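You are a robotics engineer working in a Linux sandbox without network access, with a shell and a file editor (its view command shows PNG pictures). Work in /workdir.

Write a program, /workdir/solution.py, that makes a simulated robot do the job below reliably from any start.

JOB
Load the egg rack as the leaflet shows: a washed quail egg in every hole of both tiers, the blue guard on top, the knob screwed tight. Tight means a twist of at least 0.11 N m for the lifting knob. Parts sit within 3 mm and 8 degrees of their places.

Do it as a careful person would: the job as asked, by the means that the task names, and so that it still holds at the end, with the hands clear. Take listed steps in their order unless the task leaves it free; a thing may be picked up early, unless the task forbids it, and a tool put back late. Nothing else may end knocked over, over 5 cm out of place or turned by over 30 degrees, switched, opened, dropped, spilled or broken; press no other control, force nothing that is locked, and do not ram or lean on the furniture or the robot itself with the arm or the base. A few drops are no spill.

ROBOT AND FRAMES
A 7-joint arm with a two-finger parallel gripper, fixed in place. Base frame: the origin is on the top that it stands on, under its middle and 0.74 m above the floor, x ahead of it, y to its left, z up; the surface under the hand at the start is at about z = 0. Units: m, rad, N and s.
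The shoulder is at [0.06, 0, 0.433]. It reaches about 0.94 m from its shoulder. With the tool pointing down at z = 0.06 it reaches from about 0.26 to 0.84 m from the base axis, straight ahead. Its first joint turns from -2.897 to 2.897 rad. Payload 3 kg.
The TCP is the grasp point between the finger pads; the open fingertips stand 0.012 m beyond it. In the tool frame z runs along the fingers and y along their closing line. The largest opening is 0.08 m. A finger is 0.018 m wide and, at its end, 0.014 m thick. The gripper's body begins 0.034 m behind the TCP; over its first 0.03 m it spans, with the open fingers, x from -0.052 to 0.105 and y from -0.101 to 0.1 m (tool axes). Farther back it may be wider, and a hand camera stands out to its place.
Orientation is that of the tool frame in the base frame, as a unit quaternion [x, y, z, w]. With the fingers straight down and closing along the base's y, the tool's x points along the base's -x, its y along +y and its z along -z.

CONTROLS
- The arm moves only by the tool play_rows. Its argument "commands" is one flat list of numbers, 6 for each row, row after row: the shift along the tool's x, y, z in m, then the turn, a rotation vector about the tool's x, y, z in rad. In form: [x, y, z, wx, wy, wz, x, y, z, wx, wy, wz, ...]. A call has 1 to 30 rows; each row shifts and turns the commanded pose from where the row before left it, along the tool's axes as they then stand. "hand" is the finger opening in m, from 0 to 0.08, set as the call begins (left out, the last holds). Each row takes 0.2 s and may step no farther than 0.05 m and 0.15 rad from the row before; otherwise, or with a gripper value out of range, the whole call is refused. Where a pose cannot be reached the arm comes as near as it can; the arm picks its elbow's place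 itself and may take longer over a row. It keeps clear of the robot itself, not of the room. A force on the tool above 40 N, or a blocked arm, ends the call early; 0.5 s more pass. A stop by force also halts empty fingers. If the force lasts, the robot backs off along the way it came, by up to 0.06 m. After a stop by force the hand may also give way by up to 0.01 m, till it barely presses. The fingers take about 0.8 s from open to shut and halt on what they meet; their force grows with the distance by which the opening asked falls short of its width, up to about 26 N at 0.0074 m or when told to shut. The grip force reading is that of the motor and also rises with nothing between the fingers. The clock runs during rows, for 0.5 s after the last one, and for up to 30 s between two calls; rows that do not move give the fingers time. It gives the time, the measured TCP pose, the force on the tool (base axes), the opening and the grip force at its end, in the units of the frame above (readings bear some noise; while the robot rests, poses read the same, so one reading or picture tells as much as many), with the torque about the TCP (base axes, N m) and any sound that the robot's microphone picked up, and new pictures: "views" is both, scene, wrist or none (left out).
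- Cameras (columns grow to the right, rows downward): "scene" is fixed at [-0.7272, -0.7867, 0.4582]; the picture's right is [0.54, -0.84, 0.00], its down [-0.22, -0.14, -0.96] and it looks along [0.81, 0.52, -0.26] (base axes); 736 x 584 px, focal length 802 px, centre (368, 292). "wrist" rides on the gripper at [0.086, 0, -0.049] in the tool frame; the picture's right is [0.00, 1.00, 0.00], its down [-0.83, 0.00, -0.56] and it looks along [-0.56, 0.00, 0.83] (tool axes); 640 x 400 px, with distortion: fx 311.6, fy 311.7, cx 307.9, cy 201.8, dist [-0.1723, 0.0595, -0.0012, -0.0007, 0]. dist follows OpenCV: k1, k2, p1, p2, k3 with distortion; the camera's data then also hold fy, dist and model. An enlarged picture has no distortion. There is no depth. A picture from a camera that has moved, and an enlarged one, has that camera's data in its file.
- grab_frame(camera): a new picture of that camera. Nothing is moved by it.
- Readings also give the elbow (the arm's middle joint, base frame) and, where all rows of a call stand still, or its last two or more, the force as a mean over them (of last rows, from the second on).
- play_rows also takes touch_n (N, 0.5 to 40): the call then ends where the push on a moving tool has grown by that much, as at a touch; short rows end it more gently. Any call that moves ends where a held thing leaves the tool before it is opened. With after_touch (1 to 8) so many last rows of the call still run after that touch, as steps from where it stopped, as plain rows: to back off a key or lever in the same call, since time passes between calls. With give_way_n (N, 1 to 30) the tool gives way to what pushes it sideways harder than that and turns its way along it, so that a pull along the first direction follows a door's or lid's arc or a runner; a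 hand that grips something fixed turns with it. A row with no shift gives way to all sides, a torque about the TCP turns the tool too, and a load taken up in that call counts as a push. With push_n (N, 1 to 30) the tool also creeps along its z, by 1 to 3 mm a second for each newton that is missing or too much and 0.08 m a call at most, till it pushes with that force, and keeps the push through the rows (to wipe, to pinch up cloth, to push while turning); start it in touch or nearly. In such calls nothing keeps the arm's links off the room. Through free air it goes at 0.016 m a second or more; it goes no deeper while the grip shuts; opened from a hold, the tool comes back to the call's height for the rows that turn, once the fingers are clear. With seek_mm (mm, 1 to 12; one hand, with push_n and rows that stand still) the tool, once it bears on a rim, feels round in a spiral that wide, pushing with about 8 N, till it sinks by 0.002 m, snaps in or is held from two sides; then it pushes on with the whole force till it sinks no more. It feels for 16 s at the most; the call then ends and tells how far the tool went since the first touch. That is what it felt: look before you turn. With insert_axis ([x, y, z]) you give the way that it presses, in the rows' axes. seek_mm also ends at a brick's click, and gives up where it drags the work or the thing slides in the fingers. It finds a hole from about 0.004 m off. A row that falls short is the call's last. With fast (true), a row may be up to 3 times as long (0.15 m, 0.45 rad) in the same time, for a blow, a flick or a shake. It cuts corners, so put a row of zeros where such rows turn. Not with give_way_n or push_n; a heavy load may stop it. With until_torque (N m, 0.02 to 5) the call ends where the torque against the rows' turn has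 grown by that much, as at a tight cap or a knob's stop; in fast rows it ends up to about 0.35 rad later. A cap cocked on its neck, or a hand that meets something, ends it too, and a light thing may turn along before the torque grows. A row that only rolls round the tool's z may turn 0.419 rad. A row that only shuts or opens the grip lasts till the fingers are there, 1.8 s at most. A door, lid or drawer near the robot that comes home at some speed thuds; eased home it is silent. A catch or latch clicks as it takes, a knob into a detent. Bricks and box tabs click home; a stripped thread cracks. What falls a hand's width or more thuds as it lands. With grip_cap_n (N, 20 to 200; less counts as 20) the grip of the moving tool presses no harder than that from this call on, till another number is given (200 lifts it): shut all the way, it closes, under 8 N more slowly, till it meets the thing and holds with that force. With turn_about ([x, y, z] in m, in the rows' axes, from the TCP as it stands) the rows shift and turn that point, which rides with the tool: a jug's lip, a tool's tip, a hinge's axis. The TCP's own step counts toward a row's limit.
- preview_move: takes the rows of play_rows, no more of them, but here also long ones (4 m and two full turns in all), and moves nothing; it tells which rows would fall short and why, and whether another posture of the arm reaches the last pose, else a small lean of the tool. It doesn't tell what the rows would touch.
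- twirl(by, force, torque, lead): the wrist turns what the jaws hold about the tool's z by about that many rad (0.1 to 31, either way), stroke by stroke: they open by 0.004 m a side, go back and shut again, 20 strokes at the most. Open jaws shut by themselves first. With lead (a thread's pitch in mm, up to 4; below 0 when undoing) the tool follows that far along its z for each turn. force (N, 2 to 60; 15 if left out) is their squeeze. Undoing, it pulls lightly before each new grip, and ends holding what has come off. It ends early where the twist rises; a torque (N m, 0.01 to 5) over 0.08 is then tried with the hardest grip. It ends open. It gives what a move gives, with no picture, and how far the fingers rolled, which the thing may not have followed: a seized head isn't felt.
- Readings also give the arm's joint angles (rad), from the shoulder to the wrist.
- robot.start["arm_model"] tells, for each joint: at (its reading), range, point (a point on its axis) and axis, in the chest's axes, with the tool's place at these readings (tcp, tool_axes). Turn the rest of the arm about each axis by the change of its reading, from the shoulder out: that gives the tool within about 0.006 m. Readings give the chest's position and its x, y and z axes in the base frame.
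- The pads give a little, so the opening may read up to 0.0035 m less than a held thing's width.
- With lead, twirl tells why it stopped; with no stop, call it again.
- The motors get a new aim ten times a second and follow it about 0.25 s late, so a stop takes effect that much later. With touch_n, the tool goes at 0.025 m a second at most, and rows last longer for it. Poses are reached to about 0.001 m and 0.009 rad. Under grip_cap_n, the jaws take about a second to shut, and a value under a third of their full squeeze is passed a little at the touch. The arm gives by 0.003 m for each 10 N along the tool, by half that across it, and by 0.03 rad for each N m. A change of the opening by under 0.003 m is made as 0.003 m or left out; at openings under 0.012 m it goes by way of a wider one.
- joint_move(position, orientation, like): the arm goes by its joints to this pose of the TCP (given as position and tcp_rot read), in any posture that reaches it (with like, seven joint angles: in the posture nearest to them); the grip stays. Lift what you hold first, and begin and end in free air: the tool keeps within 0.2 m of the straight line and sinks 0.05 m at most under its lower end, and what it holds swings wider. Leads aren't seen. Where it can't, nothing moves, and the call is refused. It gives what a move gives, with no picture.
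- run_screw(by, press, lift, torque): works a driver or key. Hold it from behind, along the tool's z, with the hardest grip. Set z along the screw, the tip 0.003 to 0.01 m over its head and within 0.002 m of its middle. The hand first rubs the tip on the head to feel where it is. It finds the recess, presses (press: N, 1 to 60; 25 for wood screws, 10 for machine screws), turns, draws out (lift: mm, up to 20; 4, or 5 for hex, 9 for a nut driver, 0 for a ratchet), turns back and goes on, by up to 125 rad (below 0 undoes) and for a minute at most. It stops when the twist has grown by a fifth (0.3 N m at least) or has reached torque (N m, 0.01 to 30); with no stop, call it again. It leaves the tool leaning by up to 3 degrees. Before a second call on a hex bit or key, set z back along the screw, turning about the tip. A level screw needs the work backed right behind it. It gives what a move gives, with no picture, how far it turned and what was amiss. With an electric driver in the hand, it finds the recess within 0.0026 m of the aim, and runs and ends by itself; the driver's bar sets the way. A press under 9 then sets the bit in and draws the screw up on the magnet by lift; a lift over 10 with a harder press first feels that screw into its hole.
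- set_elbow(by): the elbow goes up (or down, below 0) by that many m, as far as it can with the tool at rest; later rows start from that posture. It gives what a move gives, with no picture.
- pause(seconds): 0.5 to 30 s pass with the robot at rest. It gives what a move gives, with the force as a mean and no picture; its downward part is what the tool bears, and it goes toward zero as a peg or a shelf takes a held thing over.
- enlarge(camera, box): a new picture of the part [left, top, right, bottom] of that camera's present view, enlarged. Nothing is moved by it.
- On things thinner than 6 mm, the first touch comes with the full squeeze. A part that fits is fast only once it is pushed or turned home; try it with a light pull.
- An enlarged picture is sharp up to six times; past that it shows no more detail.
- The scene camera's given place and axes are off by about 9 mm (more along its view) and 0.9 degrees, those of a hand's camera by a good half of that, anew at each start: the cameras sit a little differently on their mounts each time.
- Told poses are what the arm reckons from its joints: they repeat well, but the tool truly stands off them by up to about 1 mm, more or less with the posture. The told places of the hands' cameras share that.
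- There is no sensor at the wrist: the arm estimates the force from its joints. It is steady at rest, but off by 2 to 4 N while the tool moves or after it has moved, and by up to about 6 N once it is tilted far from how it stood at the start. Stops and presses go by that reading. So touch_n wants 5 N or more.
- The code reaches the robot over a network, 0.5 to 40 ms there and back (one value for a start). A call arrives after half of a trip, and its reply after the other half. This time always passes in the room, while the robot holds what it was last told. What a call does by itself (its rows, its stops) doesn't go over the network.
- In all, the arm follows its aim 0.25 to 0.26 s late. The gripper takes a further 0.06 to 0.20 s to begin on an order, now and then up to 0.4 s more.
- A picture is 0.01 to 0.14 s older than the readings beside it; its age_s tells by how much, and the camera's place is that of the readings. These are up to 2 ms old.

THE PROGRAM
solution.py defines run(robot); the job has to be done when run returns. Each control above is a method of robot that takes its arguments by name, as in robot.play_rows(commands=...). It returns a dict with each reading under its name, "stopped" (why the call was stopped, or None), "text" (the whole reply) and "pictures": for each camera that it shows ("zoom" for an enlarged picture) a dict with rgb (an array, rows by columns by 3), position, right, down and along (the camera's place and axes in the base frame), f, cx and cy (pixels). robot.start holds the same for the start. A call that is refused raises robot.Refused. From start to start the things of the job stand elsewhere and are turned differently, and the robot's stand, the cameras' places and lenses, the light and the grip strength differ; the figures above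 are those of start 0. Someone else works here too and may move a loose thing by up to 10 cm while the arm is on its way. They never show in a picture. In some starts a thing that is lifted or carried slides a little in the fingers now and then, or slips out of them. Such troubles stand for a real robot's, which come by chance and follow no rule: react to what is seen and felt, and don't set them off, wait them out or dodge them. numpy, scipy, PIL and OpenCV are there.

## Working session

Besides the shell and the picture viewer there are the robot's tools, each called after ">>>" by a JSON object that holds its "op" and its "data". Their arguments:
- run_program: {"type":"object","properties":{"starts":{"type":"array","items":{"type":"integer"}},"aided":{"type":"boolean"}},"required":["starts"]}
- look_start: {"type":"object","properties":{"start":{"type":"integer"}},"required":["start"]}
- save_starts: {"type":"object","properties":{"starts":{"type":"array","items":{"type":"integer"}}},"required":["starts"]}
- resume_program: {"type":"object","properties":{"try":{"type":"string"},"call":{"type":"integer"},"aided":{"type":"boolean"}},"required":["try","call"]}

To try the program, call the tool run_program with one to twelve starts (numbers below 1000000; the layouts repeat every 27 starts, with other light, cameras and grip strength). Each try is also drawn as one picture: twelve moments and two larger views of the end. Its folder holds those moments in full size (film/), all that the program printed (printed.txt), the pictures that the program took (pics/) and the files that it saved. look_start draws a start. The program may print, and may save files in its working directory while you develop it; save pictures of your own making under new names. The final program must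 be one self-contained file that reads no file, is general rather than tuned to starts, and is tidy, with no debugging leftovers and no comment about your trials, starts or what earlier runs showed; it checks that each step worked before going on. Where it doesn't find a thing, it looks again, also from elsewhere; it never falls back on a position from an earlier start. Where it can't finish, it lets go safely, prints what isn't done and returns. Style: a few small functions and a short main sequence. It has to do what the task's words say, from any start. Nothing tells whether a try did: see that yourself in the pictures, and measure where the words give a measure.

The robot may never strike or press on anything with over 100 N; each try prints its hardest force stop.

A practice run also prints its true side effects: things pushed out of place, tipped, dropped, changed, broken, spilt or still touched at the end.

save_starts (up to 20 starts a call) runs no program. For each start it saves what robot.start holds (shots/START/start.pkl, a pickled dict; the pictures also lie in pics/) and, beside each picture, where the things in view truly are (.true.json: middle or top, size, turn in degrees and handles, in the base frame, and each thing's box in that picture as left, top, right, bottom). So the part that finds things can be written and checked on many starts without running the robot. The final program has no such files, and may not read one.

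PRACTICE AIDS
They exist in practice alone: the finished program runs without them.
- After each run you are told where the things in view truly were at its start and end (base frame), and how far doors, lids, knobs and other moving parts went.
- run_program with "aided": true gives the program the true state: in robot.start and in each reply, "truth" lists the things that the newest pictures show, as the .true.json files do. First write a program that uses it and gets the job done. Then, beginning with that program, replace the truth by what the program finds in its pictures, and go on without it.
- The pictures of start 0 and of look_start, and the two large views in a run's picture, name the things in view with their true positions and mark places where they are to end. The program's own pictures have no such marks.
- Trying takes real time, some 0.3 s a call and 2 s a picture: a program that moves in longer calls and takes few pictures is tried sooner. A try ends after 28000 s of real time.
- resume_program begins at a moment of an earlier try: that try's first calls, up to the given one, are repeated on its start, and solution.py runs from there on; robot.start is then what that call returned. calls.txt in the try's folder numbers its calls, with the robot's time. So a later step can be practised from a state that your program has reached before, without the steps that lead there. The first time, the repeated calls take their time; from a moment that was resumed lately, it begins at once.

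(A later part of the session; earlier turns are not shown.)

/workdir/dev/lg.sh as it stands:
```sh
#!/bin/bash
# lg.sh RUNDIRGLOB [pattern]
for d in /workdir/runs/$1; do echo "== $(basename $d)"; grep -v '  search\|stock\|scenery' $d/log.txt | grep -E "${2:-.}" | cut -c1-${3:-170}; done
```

```bash
cd /workdir && for s in 0 6 7; do dev/lg.sh 011_start$s . 190 | sed '/Traceback/,$d' | head -32; done; grep -B3 -A3 'TROUBLE' runs/011_start2/log.txt | grep -v 'stock\|search' | cut -c1-170 | head -50
```

```text
== 011_start0
 39 calib rms 0.14 6 [0.82 3.93 2.27] [-0.10 -0.03 0.07]
 60 post (338.7 -101.3 0.0 y-7.1 t0.0) 0.62 pic 13,14,15
 60 grasp tier 1.76 1.49 (33.9 -284.3 10.0 y45.0 t0.0) yaw 240.00 lean 45.00 [-1.52 0.57 -0.01 2.31 -0.18 1.05 -0.07]
 64 sight tier (34.0 -285.3 10.0 y43.1 t0.0) match 0.99 moved 1.01 pic 16
 67   at grasp [-0.07 0.09 -0.85] [-1.50 -1.90 2.00]
 68   gripped 20.30 [-1.50 -1.70 2.00]
 71 held tier shift [-0.15 -0.03 0.17] turn [-0.24 0.11 -0.01] match 0.92 width 20.30 pic 17
 71 place 1.56 [-0.27 0.27 -0.02 2.50 -0.12 1.14 -0.07]
 77 sight rack (339.4 -100.8 0.0 y-7.1 t0.0) match 0.77 moved 0.89 pic 18
 82 held tier shift [-0.39 -0.82 1.16] turn [0.14 -0.42 1.88] match 0.55 width 20.30 pic 19
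 84 NOTE play_rows ["stopped in row 10: touch [341.30 -101.80 149.40]
 84   lowered [-0.84 -0.79 92.07] [-3.40 -1.50 0.00] True
 84 TROUBLE the tier does not go down
 87 place 1.30 [-0.27 0.27 -0.02 2.49 -0.11 1.16 -0.10]
 90 sight rack (338.4 -101.3 0.0 y-7.1 t0.0) match 0.57 moved 1.13 pic 21
 95 held tier shift [0.85 0.01 1.35] turn [-0.03 0.51 0.28] match 0.47 width 20.30 pic 22
 97 NOTE play_rows ["stopped in row 3: touch [341.80 -101.20 177.10]
 97   lowered [-0.57 0.56 119.38] [0.50 -1.70 -0.30] True
 97 TROUBLE the tier does not go down
100 place 1.18 [-0.63 0.22 0.05 2.60 0.46 1.06 0.18]
105 sight rack (338.9 -101.3 0.0 y-7.1 t0.0) match 0.64 moved 0.53 pic 24
110 held tier shift [-0.61 -0.26 -3.10] turn [-0.09 0.42 0.26] match 0.48 width 20.30 pic 25
112 NOTE play_rows ["stopped in row 2: touch [339.20 -102.60 177.40]
112   lowered [-0.34 -0.32 121.44] [-0.90 -2.40 -0.50] True
112 TROUBLE the tier does not go down
== 011_start6
 36 calib rms 0.18 5 [3.34 3.37 1.75] [-0.34 0.32 -0.43]
 52 post (381.7 89.0 0.0 y30.4 t0.0) 0.55 pic 13,14,15
 52 grasp tier 1.73 1.50 (252.1 -91.0 10.0 y30.0 t0.0) yaw 300.00 lean 45.00 [-0.48 0.48 0.01 2.52 0.04 0.93 0.01]
 55 sight tier (252.5 -91.3 10.0 y30.9 t0.0) match 0.99 moved 0.51 pic 16
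 58   at grasp [0.25 -0.23 0.05] [1.80 1.70 0.70]
 59   gripped 20.30 [1.60 1.90 0.60]
 62 held tier shift [-0.28 0.25 -0.62] turn [0.13 0.16 -0.03] match 0.97 width 20.30 pic 17
 62 place 1.62 [0.64 0.21 -0.09 2.62 -0.81 0.96 -0.33]
 68 sight rack (382.2 88.5 0.0 y30.4 t0.0) match 0.70 moved 0.66 pic 18
 71 held tier shift [0.19 0.71 3.05] turn [0.86 1.45 -0.93] match 0.36 width 20.00 pic 19
 73 NOTE play_rows ["stopped in row 17: touch [382.20 91.30 121.70]
 73   lowered [-0.93 -0.29 62.92] [2.10 6.80 -0.80] True
 73 TROUBLE the tier does not go down
 76 place 1.58 [0.63 0.20 -0.09 2.62 -0.79 0.95 -0.34]
 79 TROUBLE the rack is not where it was
 82 place 1.59 [0.63 0.20 -0.09 2.62 -0.79 0.95 -0.34]
 85 TROUBLE the rack is not where it was
== 011_start7
 40 calib rms 0.19 6 [6.37 -5.77 -11.94] [-0.32 0.03 -0.18]
 48 POSTURE [0.30 -0.02 0.03 2.91 0.27 0.37 0.49] [0.56 -0.02 -0.22 2.91 0.26 0.37 0.50]
147 place 1.73 [-1.02 0.38 1.10 2.90 -2.64 0.25 -1.20]
152 REFUSED joint_move it found no way there; nothing moved
154 REFUSED joint_move it found no way there; nothing moved
154 TROUBLE the arm was stopped: it found no way there; nothing moved
157 place 1.68 [-1.02 0.38 1.10 2.90 -2.64 0.25 -1.20]
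160 sight rack (329.5 125.5 0.0 y-1.8 t0.0) match 0.88 moved 0.30 pic 31
--
247 grasp spacer 3.86 1.41 (413.5 -158.9 10.0 y0.0 t0.0) yaw 180.00 lean 45.00 [-0.73 0.45 0.05 2.76 2.52 0.83 -0.08]
251 sight spacer (411.9 -160.3 10.0 y0.0 t0.0) match 0.39 moved 2.07 pic 45
251 TROUBLE the spacer is not where it was
--
371 REFUSED joint_move it found no way there; nothing moved
373 REFUSED joint_move it found no way there; nothing moved
375 REFUSED joint_move it found no way there; nothing moved
375 TROUBLE the arm was stopped: it found no way there; nothing moved
378 place 1.12 [0.45 0.17 -0.13 2.80 -2.43 0.01 -0.57]
381 sight rack (329.7 125.8 0.0 y-1.7 t0.0) match 0.84 moved 0.16 pic 68
--
508 REFUSED joint_move it found no way there; nothing moved
509 REFUSED joint_move it found no way there; nothing moved
511 REFUSED joint_move it found no way there; nothing moved
511 TROUBLE the arm was stopped: it found no way there; nothing moved
514 place 0.72 [-1.30 0.40 1.40 2.91 -1.22 0.43 -3.09]
515 REFUSED joint_move it found no way there; nothing moved
516 REFUSED joint_move it found no way there; nothing moved
518 REFUSED joint_move it found no way there; nothing moved
519 REFUSED joint_move it found no way there; nothing moved
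519 TROUBLE the arm was stopped: it found no way there; nothing moved
522 place 0.72 [-1.30 0.40 1.40 2.91 -1.22 0.43 -3.09]
523 REFUSED joint_move it found no way there; nothing moved
524 REFUSED joint_move it found no way there; nothing moved
525 REFUSED joint_move it found no way there; nothing moved
526 REFUSED joint_move it found no way there; nothing moved
526 TROUBLE the arm was stopped: it found no way there; nothing moved
529 Traceback (most recent call last):
  File "solution.py", line 1124, in run
    try: real_run(Spy(robot))
```

```bash
cd /workdir && cat build.sh && wc -l src/*.py && cat src/a_head.py src/b_shapes.py src/c_vision.py
```

```text
#!/bin/bash
# build.sh [final]
cd /workdir
if [ "$1" = final ]; then cat src/[a-f]_*.py | grep -v '#DBG$' > solution.py; else cat src/[a-f]_*.py src/z_debug.py > solution.py; fi
python3 -c "import ast;ast.parse(open('solution.py').read())"; wc -l solution.py
   71 src/a_head.py
  191 src/b_shapes.py
  204 src/c_vision.py
  215 src/d_arm.py
  193 src/e_cell.py
  211 src/f_job.py
   45 src/z_debug.py
 1130 total
"""Load the egg rack: tier, six eggs, spacer, tier, six eggs, guard, knob.

Lengths are in m, angles in rad, poses are 4x4 matrices. A thing's frame lies in
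the middle of its underside, with z up.
"""
from dataclasses import dataclass
from typing import Callable

import cv2
import numpy as np
from scipy.optimize import least_squares
from scipy.spatial.distance import cdist
from scipy.spatial.transform import Rotation

DEG = np.pi / 180
SIXTH = 60 * DEG
UP = np.array([0.0, 0.0, 1.0])
inv = np.linalg.inv


class Trouble(Exception):
    """A step did not work."""


# ---------------------------------------------------------------- geometry

def frame(position=(0, 0, 0), turn=(0, 0, 0)):
    pose = np.eye(4)
    pose[:3, :3] = Rotation.from_rotvec(turn).as_matrix()
    pose[:3, 3] = position
    return pose


def upright(xy, z, yaw=0.0):
    return frame((xy[0], xy[1], z), (0, 0, yaw))


def shifted(pose, shift):
    return frame(shift) @ pose


def nudged(pose, step):
    """The pose shifted by step[:3] and turned about its origin by step[3:], in base axes."""
    return frame(pose[:3, 3] + step[:3], step[3:]) @ frame(-pose[:3, 3]) @ pose


def apply(pose, points):
    return np.asarray(points) @ pose[:3, :3].T + pose[:3, 3]


def yaw_of(pose):
    return np.arctan2(pose[1, 0], pose[0, 0])


def tilt_of(pose):
    return np.arccos(min(1.0, abs(pose[2, 2])))


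def apart(a, b):
    """The distance between two poses, as seen from above."""
    return np.linalg.norm(a[:2, 3] - b[:2, 3])


def polar(radius, angle, z=0.0):
    return np.stack(np.broadcast_arrays(radius * np.cos(angle), radius * np.sin(angle), z), -1)


def wrapped(angle, period=2 * np.pi):
    return (angle + period / 2) % period - period / 2


# ---------------------------------------------------------------- the things
# An outline is an array of short strokes, (n, 2, 3), as seen from the point `eye`.

DISCS = {"tier": (0.066, 0.0105), "guard": (0.058, 0.006)}      # radius of the disc and of its holes
HOLE_CIRCLE = 0.046
HEX_CORNER, HEX_TOP, TAPER_TOP, STUD_RADIUS, STUD_TOP = 0.0058, 0.113, 0.119, 0.0029, 0.134
EGG_RADII, EGG_TAPER = np.array([0.0133, 0.0133, 0.0165]), 0.14        # it stands on its pointed end
TRAY_TOP, BOARD_TOP, EGG_ON_BOARD = 0.010, 0.022, 0.013
EGG_IN_TIER = -0.0050                   # an egg's lower end, from its tier's underside
LOWER_SEAT, SPACER_SEAT, UPPER_SEAT, GUARD_SEAT, KNOB_SEAT = 0.024, 0.057, 0.073, 0.106, 0.122


def line(a, b, count=8):
    along = (np.arange(count)[:, None] + [0.5, 0.51]) / count
    return a + along[..., None] * (np.asarray(b) - a)


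def polygon(corners, count=8):
    return np.vstack([line(a, b, count) for a, b in zip(corners, np.roll(corners, -1, 0))])


def circle(radius, z, count, eye=None, side=0, middle=(0, 0, 0)):
    """A level circle; side 1 keeps the half nearest to the eye, -1 the farther half."""
    ring = polar(radius, np.linspace(0, 2 * np.pi, count, False)[:, None] + [0, 0.01], z)
    if eye is not None:
        ring = ring[side * np.sum(ring[:, 0, :2] * (eye - middle - ring[:, 0])[:, :2], 1) >= 0]
    return ring + middle


def flanks(radius, low, high, eye, count=8):
    """The two sides of an upright cylinder, where the eye is far enough off its axis."""
    off = np.inf if eye is None else radius / np.hypot(*eye[:2])
    if off > 0.4:
        return np.zeros((0, 2, 3))
    angles = np.arctan2(eye[1], eye[0]) + np.arccos(off) * np.array([-1, 1])
    return np.vstack([line(polar(radius, a, low), polar(radius, a, high), count) for a in angles])


def disc_outline(name, height):
    radius, hole = DISCS[name]

    def outline(eye):
        corners = np.arange(6) * SIXTH
        return np.vstack([circle(radius, 0.003, 96, eye, -1), polygon(polar(0.0061, corners, height), 4)]
                         + [circle(hole, 0.003, 24, eye, 1, m) for m in polar(HOLE_CIRCLE, corners)])
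    return outline


def spacer_outline(eye):
    return np.vstack([circle(0.011, 0.016, 48, eye, -1), circle(0.011, 0, 48, eye, 1),
                      circle(0.006, 0.015, 32, eye, 1), flanks(0.011, 0.001, 0.015, eye)])


def knob_outline(eye):
    steep = eye[2] - 0.03 > 0.85 * np.hypot(*eye[:2])
    return np.vstack([circle(0.0172, 0.027, 48, eye, -1) if steep else circle(0.0139, 0.030, 48, eye, -1),
                      circle(0.0139, 0.030, 16, eye, 1), circle(0.0172, 0.017, 48, eye, 1),
                      flanks(0.0172, 0.017, 0.027, eye, 4)])


def egg_outline(eye):
    ray = (eye - 0.017 * UP) / EGG_RADII
    distance = np.linalg.norm(ray)
    across = np.linalg.svd(ray[None])[2][1:]
    ring = circle(np.sqrt(1 - distance ** -2), 0, 64)[..., :2] @ across + ray / distance ** 2
    ring[..., :2] *= 1 + EGG_TAPER * ring[..., 2:]
    return ring * EGG_RADII + 0.017 * UP


def post_outline(eye, low):
    """The stud, and the hexagonal post down to the height `low`."""
    strokes = [circle(0.002, STUD_TOP, 12), flanks(STUD_RADIUS, 0.123, 0.132, eye, 10)]
    for corner in np.arange(6) * SIXTH if low < HEX_TOP else ():
        facing = polar(1, corner + SIXTH * np.array([-0.5, 0.5])) @ eye > HEX_CORNER
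        shoulder = polar(HEX_CORNER, corner, HEX_TOP)
        if facing.any():
            strokes += [line(polar(HEX_CORNER, corner, low), shoulder, 12),
                        line(shoulder, polar(STUD_RADIUS, corner, TAPER_TOP), 4)]
        if facing[1]:
            strokes.append(line(shoulder, polar(HEX_CORNER, corner + SIXTH, HEX_TOP), 5))
    return np.vstack(strokes)


def rack_shape(parts):
    """The rack with these parts on it, whose poses are given in its own frame."""
    discs = [part for part in parts if part.shape in (TIER, GUARD)]
    level = discs[-1].pose[2, 3] if discs else 0.0
    eggs = [part.pose for part in parts if part.shape is EGG and part.pose[2, 3] > level - 0.01]
    bare = max([0.05] + [part.pose[2, 3] + part.shape.height + 0.002 for part in parts if part.shape is not EGG])

    def outline(eye):
        if discs:
            radius, hole = DISCS[discs[-1].shape.name]
            strokes = [circle(radius, level + 0.003, 96, eye, -1)]
            strokes += [circle(hole, level + 0.003, 24, eye, 1, m) for m in polar(HOLE_CIRCLE, np.arange(6) * SIXTH)
                        if eye is not None and not any(np.linalg.norm(egg[:2, 3] - m[:2]) < 0.01 for egg in eggs)]
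        else:
            strokes = [circle(0.0695, 0.011, 72, eye, -1), circle(0.0118, 0.0235, 16, eye, -1)]
        if eye is not None:
            strokes += [apply(egg, egg_outline(apply(inv(egg), eye))[::3]) for egg in eggs]
            strokes += [post_outline(eye, bare)] if bare < STUD_TOP else []
        return np.vstack(strokes)

    bulk = [column(0.0075, 0.02, 0.112), column(0.005, 0.117, 0.132)] + [part.bulk() for part in parts]
    return Shape("rack", outline, np.vstack(bulk), rest=0.0, period=SIXTH)


def tray_shape(name, length, width, top, rim):
    """A flat tray or board with a rim along its +x side."""
    x, y = length / 2, width / 2
    strokes = np.vstack([line((-x, side, top), (x - 0.008, side, top), 30) for side in (-y, y)]
                        + [line((edge, -y, z), (edge, y, z), 30) for edge, z in ((-x, top), (x, rim))])
    bulk = balls(line((x - 0.003, -y, rim - 0.004), (x - 0.003, y, rim - 0.004), 60)[:, 0], 0.0045)
    return Shape(name, lambda eye: strokes, bulk, rest=0.0, period=2 * np.pi)


def on_leaflet(across, up):
    """A point of the leaflet, which leans back along +x."""
    return np.stack(np.broadcast_arrays(up * 0.5, across, up * 0.866), -1)


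def leaflet_outline(eye):
    strokes = [line(on_leaflet(-0.21, s), on_leaflet(0.21, s), 40) for s in (0.001, 0.091, 0.297)]
    if eye is not None:
        strokes += [line(on_leaflet(y, 0), on_leaflet(y, 0.297), 20) for y in (-0.21, 0.21)]
    return np.vstack(strokes)


def column(radius, low, high, xy=(0, 0)):
    """Balls (x, y, z, radius) that fill an upright cylinder."""
    heights = np.linspace(low, high, int((high - low) / radius) + 2)
    return np.array([(*xy, z, radius) for z in heights])


def balls(points, radius):
    points = np.reshape(points, (-1, 3))
    return np.c_[points, np.full(len(points), radius)]


def disc_bulk(radius, height):
    return np.vstack([column(0.011, 0.008, height - 0.008),
                      balls(polar(radius - 0.002, np.arange(24) * 15 * DEG, 0.0015), 0.002)])


@dataclass(eq=False)
class Shape:
    name: str
    outline: Callable
    bulk: np.ndarray            # balls that the hand has to keep clear of
    rest: float = TRAY_TOP      # the height of its underside where it is kept
    period: float = 0.0         # it looks the same after this turn; 0 if it is round
    height: float = 0.0
    width: float = 0.022        # where it is gripped
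    tips: float = 0.0           # how far above its underside the fingertips end
    blot: tuple = ()            # if found by colour: weights of log R, G, B; radius, height, least contrast


TIER = Shape("tier", disc_outline("tier", 0.033), disc_bulk(0.066, 0.033), period=SIXTH, height=0.033, tips=0.018)
GUARD = Shape("guard", disc_outline("guard", 0.016), disc_bulk(0.058, 0.016), period=SIXTH, height=0.016, tips=0.005)
SPACER = Shape("spacer", spacer_outline, column(0.012, 0.007, 0.009), height=0.016, tips=0.003,
               blot=((1, -1, 0), 0.011, 0.010, 0.2))
KNOB = Shape("knob", knob_outline, column(0.018, 0.015, 0.018), height=0.030, width=0.034, tips=0.014,
             blot=((-0.5, -0.5, 0), 0.017, 0.021, 0.35))
EGG = Shape("egg", egg_outline, np.array([(0, 0, 0.0195, 0.0137), (0, 0, 0.011, 0.011)]),
            rest=EGG_ON_BOARD, height=0.034, width=0.027, tips=0.0108, blot=((1, -1, 0), 0.0135, 0.019, 0.1))
TRAY = tray_shape("tray", 0.282, 0.308, TRAY_TOP, 0.030)
BOARD = tray_shape("egg board", 0.179, 0.220, BOARD_TOP, 0.032)
LEAFLET = Shape("leaflet", leaflet_outline,
                balls(on_leaflet(*np.meshgrid(np.linspace(-0.21, 0.21, 15), np.linspace(0, 0.3, 11))), 0.025),
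                rest=0.0, period=2 * np.pi)
WALL = Shape("wall", None, balls((20.15, 0, 0.3), 20.0))        # behind the leaflet, as one huge ball


@dataclass(eq=False)
class Thing:
    shape: Shape
    pose: np.ndarray

    def bulk(self):
        return np.c_[apply(self.pose, self.shape.bulk[:, :3]), self.shape.bulk[:, 3]]


def finger_boxes(opening):
    """Boxes (lower corner, upper corner) round the two fingers, in the tool frame."""
    near = opening / 2
    boxes = [((-0.009, near, -0.009), (0.009, near + 0.014, 0.012)),
             ((-0.010, near + 0.006, -0.016), (0.010, near + 0.020, -0.009)),
             ((-0.011, near + 0.010, -0.036), (0.011, near + 0.027, -0.016))]
    return np.sort([np.multiply(box, (1, side, 1)) for box in boxes for side in (1, -1)], axis=1)


# ---------------------------------------------------------------- seeing

class View:
    """A picture of the hand's camera, with the fingers masked out."""

    def __init__(self, picture, tool, opening, mount):
        self.rgb = picture["rgb"].astype(np.float32)
        self.focal = np.array([picture["f"], picture.get("fy", picture["f"])])
        self.centre = np.array([picture["cx"], picture["cy"]]) - 0.5
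        self.lens = picture.get("dist", np.zeros(5))
        self.tool, self.camera = tool, tool @ mount
        self.free = np.zeros(self.rgb.shape[:2], np.uint8)
        self.free[3:-3, 3:-3] = 1
        for low, high in finger_boxes(opening) + [[-0.001], [0.001]]:
            self.hide(apply(tool, np.stack(np.meshgrid(*zip(low, high)), -1).reshape(-1, 3)))

    def pixels(self, points, camera=None):
        local = apply(inv(self.camera if camera is None else camera), points)
        x, y = np.moveaxis(np.clip(local[..., :2] / np.maximum(local[..., 2:], 1e-3), -3, 3), -1, 0)
        k1, k2, p1, p2, k3 = self.lens
        r = x * x + y * y
        gain = 1 + r * (k1 + r * (k2 + r * k3))
        return self.centre + self.focal * np.stack([x * gain + 2 * p1 * x * y + p2 * (r + 2 * x * x),
                                                    y * gain + p1 * (r + 2 * y * y) + 2 * p2 * x * y], -1)

    def scale(self, point):
        """Pixels for each metre at this point."""
        return self.focal[0] / np.linalg.norm(point - self.camera[:3, 3])

    def hide(self, points):
        cv2.fillConvexPoly(self.free, cv2.convexHull(np.clip(self.pixels(points), -9e3, 9e3).astype(np.int32)), 0)

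    def sample(self, image, pixels):
        return cv2.remap(image, pixels.astype(np.float32), None, cv2.INTER_LINEAR)

    def smoothed(self, sigma):
        return cv2.GaussianBlur(self.rgb, (0, 0), max(0.6, sigma))

    def from_above(self, grid, z):
        """The picture laid on a level grid of points at the height z, and where it is valid."""
        pixels = self.pixels(np.dstack([grid, np.full(grid.shape[:2], z)]))
        cell = np.linalg.norm(grid[0, 1] - grid[0, 0]) * self.scale(np.r_[grid.mean((0, 1)), z])
        valid = cv2.erode(self.sample(self.free, pixels), np.ones((5, 5)))
        return self.sample(self.smoothed(0.4 * cell), pixels), valid.astype(np.float32)

    def strokes(self, shape, pose):
        """The visible part of a shape's outline: its points, their pixels and their normals."""
        strokes = shape.outline(apply(inv(pose), self.camera[:3, 3]))
        ends = self.pixels(apply(pose, strokes))
        along = ends[:, 1] - ends[:, 0]
        normals = along[:, ::-1] * [-1, 1] / (np.linalg.norm(along, axis=1)[:, None] + 1e-12)
        seen = self.sample(self.free, ends[:, :1])[:, 0] > 0
        return strokes[seen, 0], ends[seen, 0], normals[seen]

    def edges(self, shape, pose, window):
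        """For each visible point of the outline, the clearest edge within `window` of it."""
        points, pixels, normals = self.strokes(shape, pose)
        if not len(points):
            return points, pixels, normals, np.zeros(0), 1.0
        reach = max(2.0, window * self.scale(apply(pose, points.mean(0))))
        steps = np.linspace(-reach, reach, 25)
        across = self.sample(self.smoothed(reach / 10), pixels[:, None] + normals[:, None] * steps[:, None])
        slope = np.linalg.norm(across[:, 2:] - across[:, :-2], axis=2)
        inner = slope[:, 1:-1]
        peaks = inner * (inner >= slope[:, :-2]) * (inner >= slope[:, 2:])
        best = np.argmax(peaks * np.exp(-0.7 * (steps[2:-2] / reach) ** 2), 1)
        before, peak, after = (slope[np.arange(len(best)), best + k] for k in range(3))
        offset = steps[best + 2] + np.clip((before - after) / (before - 2 * peak + after - 1e-6), -1, 1) * reach / 24
        weight = peaks.max(1) / (peaks.max(1) + 1.5)
        return points, pixels + normals * offset[:, None], normals, weight, reach


# The ways in which a thing may differ from a guess: rows of shifts and turns.
LEVEL = np.diag([0.02, 0.02, 0, 0, 0, 0.3])[[0, 1, 5]]
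ANY_WAY = np.diag([0.02, 0.02, 0.02, 0.05, 0.05, 0.3])
FINE = (0.002, 0.0015, 0.001, 0.0007, 0.0005)


def fit(shape, pose, views, ways=LEVEL, windows=FINE):
    """Lay the outline on the edges in the views. Gives the pose and the share of it that matches."""
    ways = ways * [1, 1, 1, 1, 1, shape.period > 0]
    guess, step = pose, np.zeros(len(ways))
    for window in windows:
        matches = [(view, *view.edges(shape, pose, window)) for view in views]

        def misses(step, weighted=True):
            moved = nudged(guess, step @ ways)
            return np.concatenate([np.sum((view.pixels(apply(moved, points)) - pixels) * normals, 1) / reach
                                   * (weight if weighted else 1 / (weight > 0.3).clip(1e-6))
                                   for view, points, pixels, normals, weight, reach in matches])

        step = least_squares(lambda s: np.r_[misses(s), 0.1 * s], step, loss="cauchy", f_scale=0.2, max_nfev=8).x
        pose = nudged(guess, step @ ways)
    return pose, np.sum(abs(misses(step, False)) < 0.35) / max(20, len(misses(step)))


def scan(shape, poses, views, blur):
    """Of the poses, the one whose outline runs best along the edges in the views."""
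    scores = np.zeros(len(poses))
    for view in views:
        image = view.smoothed(blur * view.scale(poses[0][:3, 3]))
        slopes = cv2.Sobel(image, -1, 1, 0), cv2.Sobel(image, -1, 0, 1)
        faint = 4 * np.median(np.sum(slopes[0] ** 2 + slopes[1] ** 2, 2))
        for k, pose in enumerate(poses):
            _, pixels, normals = view.strokes(shape, pose)
            if len(pixels):
                x, y = (view.sample(slope, pixels[:, None])[:, 0] for slope in slopes)
                across = np.sum((x * normals[:, :1] + y * normals[:, 1:]) ** 2, 1)
                scores[k] += np.sum(across / (np.sum(x * x + y * y, 1) + faint)) / (len(pixels) + 10)
    return poses[scores.argmax()]


def round_about(pose, span, axes=np.eye(3)[:2]):
    """The pose shifted all over a small square."""
    ticks = np.linspace(-span, span, 13)
    return [shifted(pose, a * axes[0] + b * axes[1]) for a in ticks for b in ticks]


def outline_scores(shape, view, grid, yaws):
    """How well the shape's level edges match the picture, for each yaw and point of the grid."""
    cell = np.linalg.norm(grid[0, 1] - grid[0, 0])
    outline = shape.outline(None)
    half = int(np.linalg.norm(outline[..., :2], axis=2).max() / cell) + 3
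    levels = outline[:, 0, 2].round(4)
    scores = np.zeros((len(yaws), *grid.shape[:2]), np.float32)
    for level in np.unique(levels):
        image, valid = view.from_above(grid, shape.rest + level)
        slope = cv2.Sobel(image, -1, 1, 0) + 1j * cv2.Sobel(image, -1, 0, 1)
        field = np.sum(slope ** 2, 2) / (np.sum(abs(slope) ** 2, 2) + 1500) * valid
        field = cv2.GaussianBlur(np.dstack([field.real, field.imag]).astype(np.float32), (0, 0), 0.7)
        field = cv2.copyMakeBorder(field, half, half, half, half, cv2.BORDER_CONSTANT)
        for score, yaw in zip(scores, yaws):
            ends = outline[levels == level, :, :2] @ [1, 1j] * np.exp(1j * yaw) / cell + half * (1 + 1j)
            normal = -np.exp(2j * np.angle(ends[:, 1] - ends[:, 0]))
            pattern = np.zeros((2 * half + 1, 2 * half + 1, 2), np.float32)
            np.add.at(pattern, (np.rint(ends[:, 0].imag).astype(int), np.rint(ends[:, 0].real).astype(int)),
                      np.c_[normal.real, normal.imag])
            score += cv2.matchTemplate(field, pattern, cv2.TM_CCORR) / len(outline)
    return scores


def blot_scores(shape, view, grid):
    """How much the colour at each point of the grid stands out from that on nearly all sides of it."""
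    weights, radius, height, _ = shape.blot
    radius /= np.linalg.norm(grid[0, 1] - grid[0, 0])
    image, valid = view.from_above(grid, shape.rest + height)
    tint = (np.log(image + 12) @ weights).astype(np.float32)
    middle = cv2.GaussianBlur(tint, (0, 0), 0.45 * radius)
    around = np.where(valid, cv2.GaussianBlur(tint, (0, 0), 0.2 * radius), 9)
    sides = [np.roll(around, np.rint(shift[:2]).astype(int), (0, 1))
             for shift in polar(1.75 * radius, np.arange(12) * 30 * DEG)]
    return ((middle - np.sort(sides, 0)[-2]) * valid)[None]


def search(shape, views, middle, span, cell, count=1, yaws=None, taken=()):
    """The best places for a shape within `span` of `middle`, apart from the discs (xy, radius) taken."""
    size = 2.2 * shape.blot[1] if shape.blot else np.linalg.norm(shape.outline(None)[..., :2], axis=2).max()
    ticks = np.arange(-span - size, span + size, cell)
    grid = np.dstack(np.meshgrid(ticks, ticks)) + middle[:2]
    if yaws is None:
        yaws = np.arange(0, shape.period or 1e-6, 5 * DEG)
    scores = np.max([blot_scores(shape, view, grid) if shape.blot else outline_scores(shape, view, grid, yaws)
                     for view in views], 0)
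    best, found = scores.max(0) * (abs(grid - middle[:2]).max(2) <= span), []
    for _ in range(count):
        for xy, radius in taken:
            best[np.linalg.norm(grid - xy, axis=2) < radius] = 0
        at = np.unravel_index(best.argmax(), best.shape)
        if best[at] < (shape.blot[3] if shape.blot else 0.15):
            break
        found.append(upright(grid[at], shape.rest, yaws[scores[(slice(None), *at)].argmax()]))
        log('  search', shape.name, float(best[at]), found[-1]) #DBG
        taken = [(grid[at], 0.025 if shape.blot else 0.1)]
    return found


def mount_error_from(thing, views):
    """The offset of the camera on its mount that makes the views of one disc agree."""
    sightings = []
    for view in views:
        pose = search(thing.shape, [view], thing.pose[:3, 3], 0.03, 0.001)
        if not pose:
            continue
        pose, match = fit(thing.shape, pose[0], [view], ANY_WAY, (0.004, 0.004, 0.003) + FINE)
        points = view.strokes(thing.shape, pose)[0]
        if match > 0.6:
            turn = wrapped(yaw_of(thing.pose) - yaw_of(pose), SIXTH) + yaw_of(pose) - yaw_of(thing.pose)
            sightings.append((view, apply(frame(turn=-turn * UP), points), view.pixels(apply(pose, points))))
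    if len(sightings) < 4:
        raise Trouble("too few good views to check the camera by")

    def misses(x):
        pose = nudged(thing.pose, np.r_[x[6:8], 0, 0, 0, x[8]])
        return np.concatenate([(view.pixels(apply(pose, points), view.camera @ frame(x[:3], x[3:6])) - pixels).ravel()
                               / view.scale(pose[:3, 3]) for view, points, pixels in sightings]
                              + [0.4 * x[:3], 0.2 * x[3:6]]) * 1000

    result = least_squares(misses, np.zeros(9), x_scale=0.001)
    if np.sqrt(np.mean(result.fun ** 2)) > 0.7:
        raise Trouble("the views of the " + thing.shape.name + " do not agree")
    log('calib rms', np.sqrt(np.mean(result.fun ** 2)), len(sightings), result.x[:3] * 1000, result.x[3:6] / DEG) #DBG
    return frame(result.x[:3], result.x[3:6])
```

```bash
cd /workdir && cat src/d_arm.py
```

```text
# ---------------------------------------------------------------- the arm

SHOULDER = np.array([0.06, 0.0])
STAND = np.array([(-0.21, -0.135), (0.147, 0.205)])          # corners of the plate that carries the arm
PAD = np.array([0.0, 0.0, 0.003])                            # the middle of the pads, in the tool frame
HAND_BOXES = np.array([((-0.021, -0.103, -0.060), (0.021, 0.103, -0.034)),      # body
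                       ((-0.030, -0.103, -0.107), (0.030, 0.103, -0.060)),
                       ((-0.053, -0.018, -0.085), (-0.020, 0.018, -0.046)),     # box on its back
                       ((0.078, -0.014, -0.084), (0.113, 0.014, -0.049)),       # camera
                       ((0.020, -0.006, -0.100), (0.050, 0.006, -0.080)),       # its bracket
                       ((0.050, -0.006, -0.092), (0.080, 0.006, -0.068)),
                       ((-0.060, -0.103, -0.150), (0.050, 0.103, -0.107)),      # flange
                       ((-0.048, -0.048, -0.260), (0.048, 0.048, -0.150))])
STAND_BULK = np.vstack([balls(polygon(np.array([(-0.2, -0.125, 0.085), (0.137, -0.125, 0.085),
                                                (0.137, 0.195, 0.085), (-0.2, 0.195, 0.085)]), 24)[:, 0], 0.02),
                        column(0.04, 0.12, 0.9, (-0.16, 0.167))])
POSTURES = [(0, 0), (1, 0), (-1, 0), (0.4, 1.9), (-0.4, -1.9)]      # first guesses for the 3rd and 5th joint
TRUNK_BULK = np.vstack([column(0.072, 0.13, 0.3, SHOULDER), column(0.095, 0.36, 0.44, SHOULDER)])


def attitude(yaw, lean):
    """The tool's turn. Its camera looks toward `yaw`, and the hand's top leans that way by `lean`."""
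    return frame(turn=yaw * UP) @ frame(turn=(0, lean + np.pi, 0))


def box_gaps(tools, boxes, bulk):
    """For each tool pose, the least gap between the hand's boxes and the balls."""
    local = np.einsum("nbi,nij->nbj", bulk[:, :3] - tools[:, None, :3, 3], tools[:, :3, :3]).astype(np.float32)
    gaps = [np.linalg.norm(local - np.clip(local, low, high), axis=2) for low, high in boxes.astype(np.float32)]
    return np.min(np.min(gaps, 0) - bulk[:, 3], 1, initial=1.0)


def ball_gaps(centres, radii, bulk):
    """For each set of balls, (n, m, 3), the least gap to the other balls."""
    gaps = cdist(centres.reshape(-1, 3), bulk[:, :3]) - bulk[:, 3]
    return np.min(gaps.min(1, initial=1.0).reshape(len(centres), -1) - radii, 1)


class Arm:
    """The robot's moves, and the model of its joints."""

    def __init__(self, robot):
        self.robot = robot
        self.note(robot.start)
        model, chest = robot.start["arm_model"], np.array(robot.start["chest position"])
        self.home, self.home_pose = np.array(model["at"]), self.pose
        self.low, self.high = np.array(model["range"]).T
        self.pivots = model["point"] + chest
        self.axes = model["axis"] / np.linalg.norm(model["axis"], axis=1)[:, None]

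    def note(self, reply):
        self.pose = frame(reply["position"], Rotation.from_quat(reply["tcp_rot"]).as_rotvec())
        self.joints, self.opening = np.array(reply["joint angles"]), reply["grip_width"]
        self.force = np.array(reply["wrist_force"])
        return reply

    def forward(self, joints):
        """For rows of joint angles: the tool's poses, and each joint's pivot and axis."""
        chain, pivots, axes = np.tile(np.eye(4), (len(joints), 1, 1)), [], []
        for angles, pivot, axis in zip((joints - self.home).T[..., None, None], self.pivots, self.axes):
            pivots.append(chain[:, :3, :3] @ pivot + chain[:, :3, 3])
            axes.append(chain[:, :3, :3] @ axis)
            cross = np.cross(np.eye(3), axis)
            chain[:, :3, :3] = chain[:, :3, :3] @ (np.eye(3) + np.sin(angles) * cross
                                                   + (1 - np.cos(angles)) * (cross @ cross))
            chain[:, :3, 3] = pivots[-1] - chain[:, :3, :3] @ pivot
        return chain @ self.home_pose, np.stack(pivots, 1), np.stack(axes, 1)

    def inverse(self, goals, joints, rounds, ease=1.0):
        """Joint angles for the goals, from the given ones on and away from their stops; and which arrive."""
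        for left in range(rounds, 0, -1):
            tools, pivots, axes = self.forward(joints)
            turn = Rotation.from_matrix(goals[:, :3, :3] @ tools[:, :3, :3].transpose(0, 2, 1))
            error = np.c_[goals[:, :3, 3] - tools[:, :3, 3], 0.3 * turn.as_rotvec()][..., None]
            rates = np.dstack([np.cross(axes, tools[:, None, :3, 3] - pivots), 0.3 * axes])
            push = (0.6 * (np.exp((self.low - joints) / 0.12) - np.exp((joints - self.high) / 0.12))
                    - joints * [0, 0, 0.08, 0, 0, 0, 0])[..., None] * ease * (left > 4)
            back = rates.transpose(0, 2, 1)
            step = (push + rates @ np.linalg.solve(back @ rates + 1e-4 * np.eye(6), error - back @ push))[..., 0]
            joints = np.clip(joints + step / np.maximum(1, abs(step).max(1) / 0.4)[:, None], self.low, self.high)
        return joints, np.linalg.norm(error[..., 0], axis=1) < 0.0005

    def links(self, joints):
        """Balls along the wrist and the forearm: their centres for each posture, and their radii."""
        _, pivots, axes = self.forward(joints)
        elbow, wrist, side = pivots[:, 3], pivots[:, 5], axes[:, 5]
        up = -axes[:, 4]
        centres = [pivots[:, 6], wrist, wrist + 0.075 * side, wrist + 0.1 * up + 0.07 * side,
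                   wrist + 0.2 * up + 0.03 * side, wrist + 0.32 * up, elbow]
        return np.stack(centres, 1), np.array([0.06, 0.06, 0.055, 0.045, 0.06, 0.07, 0.1])

    def rows(self, goals, step=0.03):
        rows, pose = [], self.pose
        for goal in goals:
            change = inv(pose) @ goal
            turn = Rotation.from_matrix(change[:3, :3]).as_rotvec()
            count = int(max(np.linalg.norm(change[:3, 3]) / step, np.linalg.norm(turn) / 0.12)) + 1
            rows += [np.r_[Rotation.from_rotvec(-turn * k / count).apply(change[:3, 3]), turn] / count
                     for k in range(count)]
            pose = goal
        return np.array(rows)

    def reaches(self, goals):
        commands = self.rows(goals, 0.03)[:30].ravel().tolist()
        return "would fall short" not in self.robot.preview_move(commands=commands)["text"]

    def move(self, *goals, step=0.03, **options):
        """Go through the goals on straight lines. Tells why the move was stopped, if it was."""
        rows = self.rows(goals, step)
        for first in range(0, len(rows), 30):
            reply = self.note(self.robot.play_rows(commands=rows[first:first + 30].ravel().tolist(), **options))
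            if reply["stopped"]:
                return reply["stopped"]

    def grip(self, opening, **options):
        self.note(self.robot.play_rows(commands=[0.0] * 6, hand=opening, **options))

    def swing(self, joints, halvings=3):
        """Go to a posture on a straight line of the joints. Tells why the move was stopped, if it was."""
        if abs(joints - self.joints)[:6].max() < 1.3 or not halvings:
            goal = self.forward(joints[None])[0][0]
            try:
                return self.note(self.robot.joint_move(
                    position=goal[:3, 3].tolist(), orientation=Rotation.from_matrix(goal[:3, :3]).as_quat().tolist(),
                    like=joints.tolist()))["stopped"]
            except self.robot.Refused as refusal:
                if not halvings:
                    return str(refusal)
        return self.swing((self.joints + joints) / 2, halvings - 1) or self.swing(joints, halvings - 1)


class Planner:
    """Rates ways of the tool by how clear they keep of the things, the room and the joints' stops."""

    def __init__(self, arm, things, opening, load=None):
        self.arm, self.load = arm, load
        self.boxes = np.vstack([HAND_BOXES, finger_boxes(opening)])
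        self.small = np.vstack([np.zeros((0, 4))] + [t.bulk() for t in things if t.shape not in (LEAFLET, WALL)])
        self.room = np.vstack([STAND_BULK] + [t.bulk() for t in things if t.shape in (LEAFLET, WALL)])

    def hand_risk(self, tools):
        """1 is a touch."""
        corners = np.vstack([np.stack(np.meshgrid(*box.T), -1).reshape(-1, 3) for box in HAND_BOXES])
        lowest = (tools[:, 2, :3] @ corners.T).min(1) + tools[:, 2, 3]
        middle = tools[:, :3, 3].mean(0)
        span = np.linalg.norm(tools[:, :3, 3] - middle, axis=1).max()
        small, room = (bulk[np.linalg.norm(bulk[:, :3] - middle, axis=1) - bulk[:, 3] < span + reach]
                       for bulk, reach in ((self.small, 0.19), (np.vstack([self.room, TRUNK_BULK]), 0.3)))
        return np.max([np.exp(-(box_gaps(tools, self.boxes, small) - 0.0005) / 0.003),
                       np.exp(-(box_gaps(tools, self.boxes, room) - 0.003) / 0.012),
                       np.exp(-(lowest - 0.018) / 0.003)], 0)

    def arm_risk(self, joints):
        centres, radii = self.arm.links(joints)
        gaps = [ball_gaps(centres, radii, np.vstack([self.room, self.small[::3]])) - 0.005,
                ball_gaps(centres[:, :3], radii[:3], TRUNK_BULK), np.min(centres[..., 2] - radii, 1) - 0.03]
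        stops = np.minimum(joints - self.arm.low, self.arm.high - joints).min(1)
        return np.maximum(np.exp(-np.min(gaps, 0) / 0.015), np.exp(-(stops - 0.03) / 0.08))

    def rate(self, ways):
        """The cost of each way, (n, k, 4, 4), infinite if it can't be gone; and the posture to begin it in."""
        ways = np.array(ways)
        costs, postures = np.full(len(ways), np.inf), np.zeros((len(ways), 7))
        risks = self.hand_risk(ways.reshape(-1, 4, 4)).reshape(len(ways), -1).max(1)
        clear = np.repeat(np.flatnonzero(risks < 1), len(POSTURES))
        if not len(clear):
            return costs, postures
        first = ways[clear, 0]
        azimuth = np.arctan2(*(first[:, :2, 3] - SHOULDER).T[::-1])
        elbow, wrist = np.resize(POSTURES, (len(clear), 2)).T
        roll = wrapped(azimuth - np.arctan2(-first[:, 0, 1], first[:, 1, 1]) - 0.8 * wrist + 0.8) - 0.8
        joints = np.stack(np.broadcast_arrays(azimuth - elbow, 0.4, elbow, 2.3, wrist, 0.7 - 0.3 * abs(wrist), roll), 1)
        begin, arrived = self.arm.inverse(first, np.clip(joints, self.arm.low, self.arm.high), 30)
        joints, risk = begin, self.arm_risk(begin)
        for goals in ways[clear].transpose(1, 0, 2, 3)[1:]:
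            joints, there = self.arm.inverse(goals, joints, 8, 0.3)
            arrived, risk = arrived & there, np.maximum(risk, self.arm_risk(joints))
        total = (2 * risks[clear] + risk + 0.06 * abs(begin[:, [2, 4]]).sum(1)
                 + 0.02 * abs(begin - self.arm.joints).max(1))
        for k in np.flatnonzero(arrived & (risk < 1)):
            if total[k] < costs[clear[k]]:
                costs[clear[k]], postures[clear[k]] = total[k], begin[k]
        return costs, postures

    def route(self, goal):
        """Postures that lead from the arm's present one to the goal, as low as is clear."""
        ends = np.array([self.arm.joints, goal])
        tools = self.arm.forward(ends)[0]
        outward = np.c_[tools[:, :2, 3] - SHOULDER, [0, 0]]
        radii = np.linalg.norm(outward, axis=1)[:, None]
        outward *= (np.clip(radii, 0.33, 0.45) - radii) / radii
        options = []
        for rise, out in ((0, 0), (0.04, 0), (0.04, 0.5), (0.1, 0.5), (0.1, 1), (0.18, 1), (0.28, 1)):
            raised = np.array([shifted(tool, rise * UP + out * shift) for tool, shift in zip(tools, outward)])
            vias = list(self.arm.inverse(raised, ends, 10, 0.3)[0]) if rise else []
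            postures = [ends[0], *vias, goal]
            joints = np.vstack([np.linspace(a, b, 6 + int(abs(a - b).max() * 14))
                                for a, b in zip(postures, postures[1:])])
            path = self.arm.forward(joints)[0]
            risks = np.maximum(self.hand_risk(path), self.arm_risk(joints))
            gaps = box_gaps(path, self.boxes, self.small)
            if self.load is not None:
                centres = np.einsum("nij,bj->nbi", path[:, :3, :3], self.load[:, :3]) + path[:, None, :3, 3]
                gaps = np.minimum(gaps, ball_gaps(centres, self.load[:, 3],
                                                  np.vstack([self.small, self.room, TRUNK_BULK])))
            risks = np.maximum(risks, np.exp(-(gaps - 0.012) / 0.02))
            if risks.max() <= max(0.7, 1.05 * risks[0], 1.05 * risks[-1]):
                return postures[1:]
            options.append((risks.max(), postures[1:]))
        risk, postures = min(options, key=lambda option: option[0])
        if risk > 1.5:
            raise Trouble("there is no clear way for the arm")
        return postures
```

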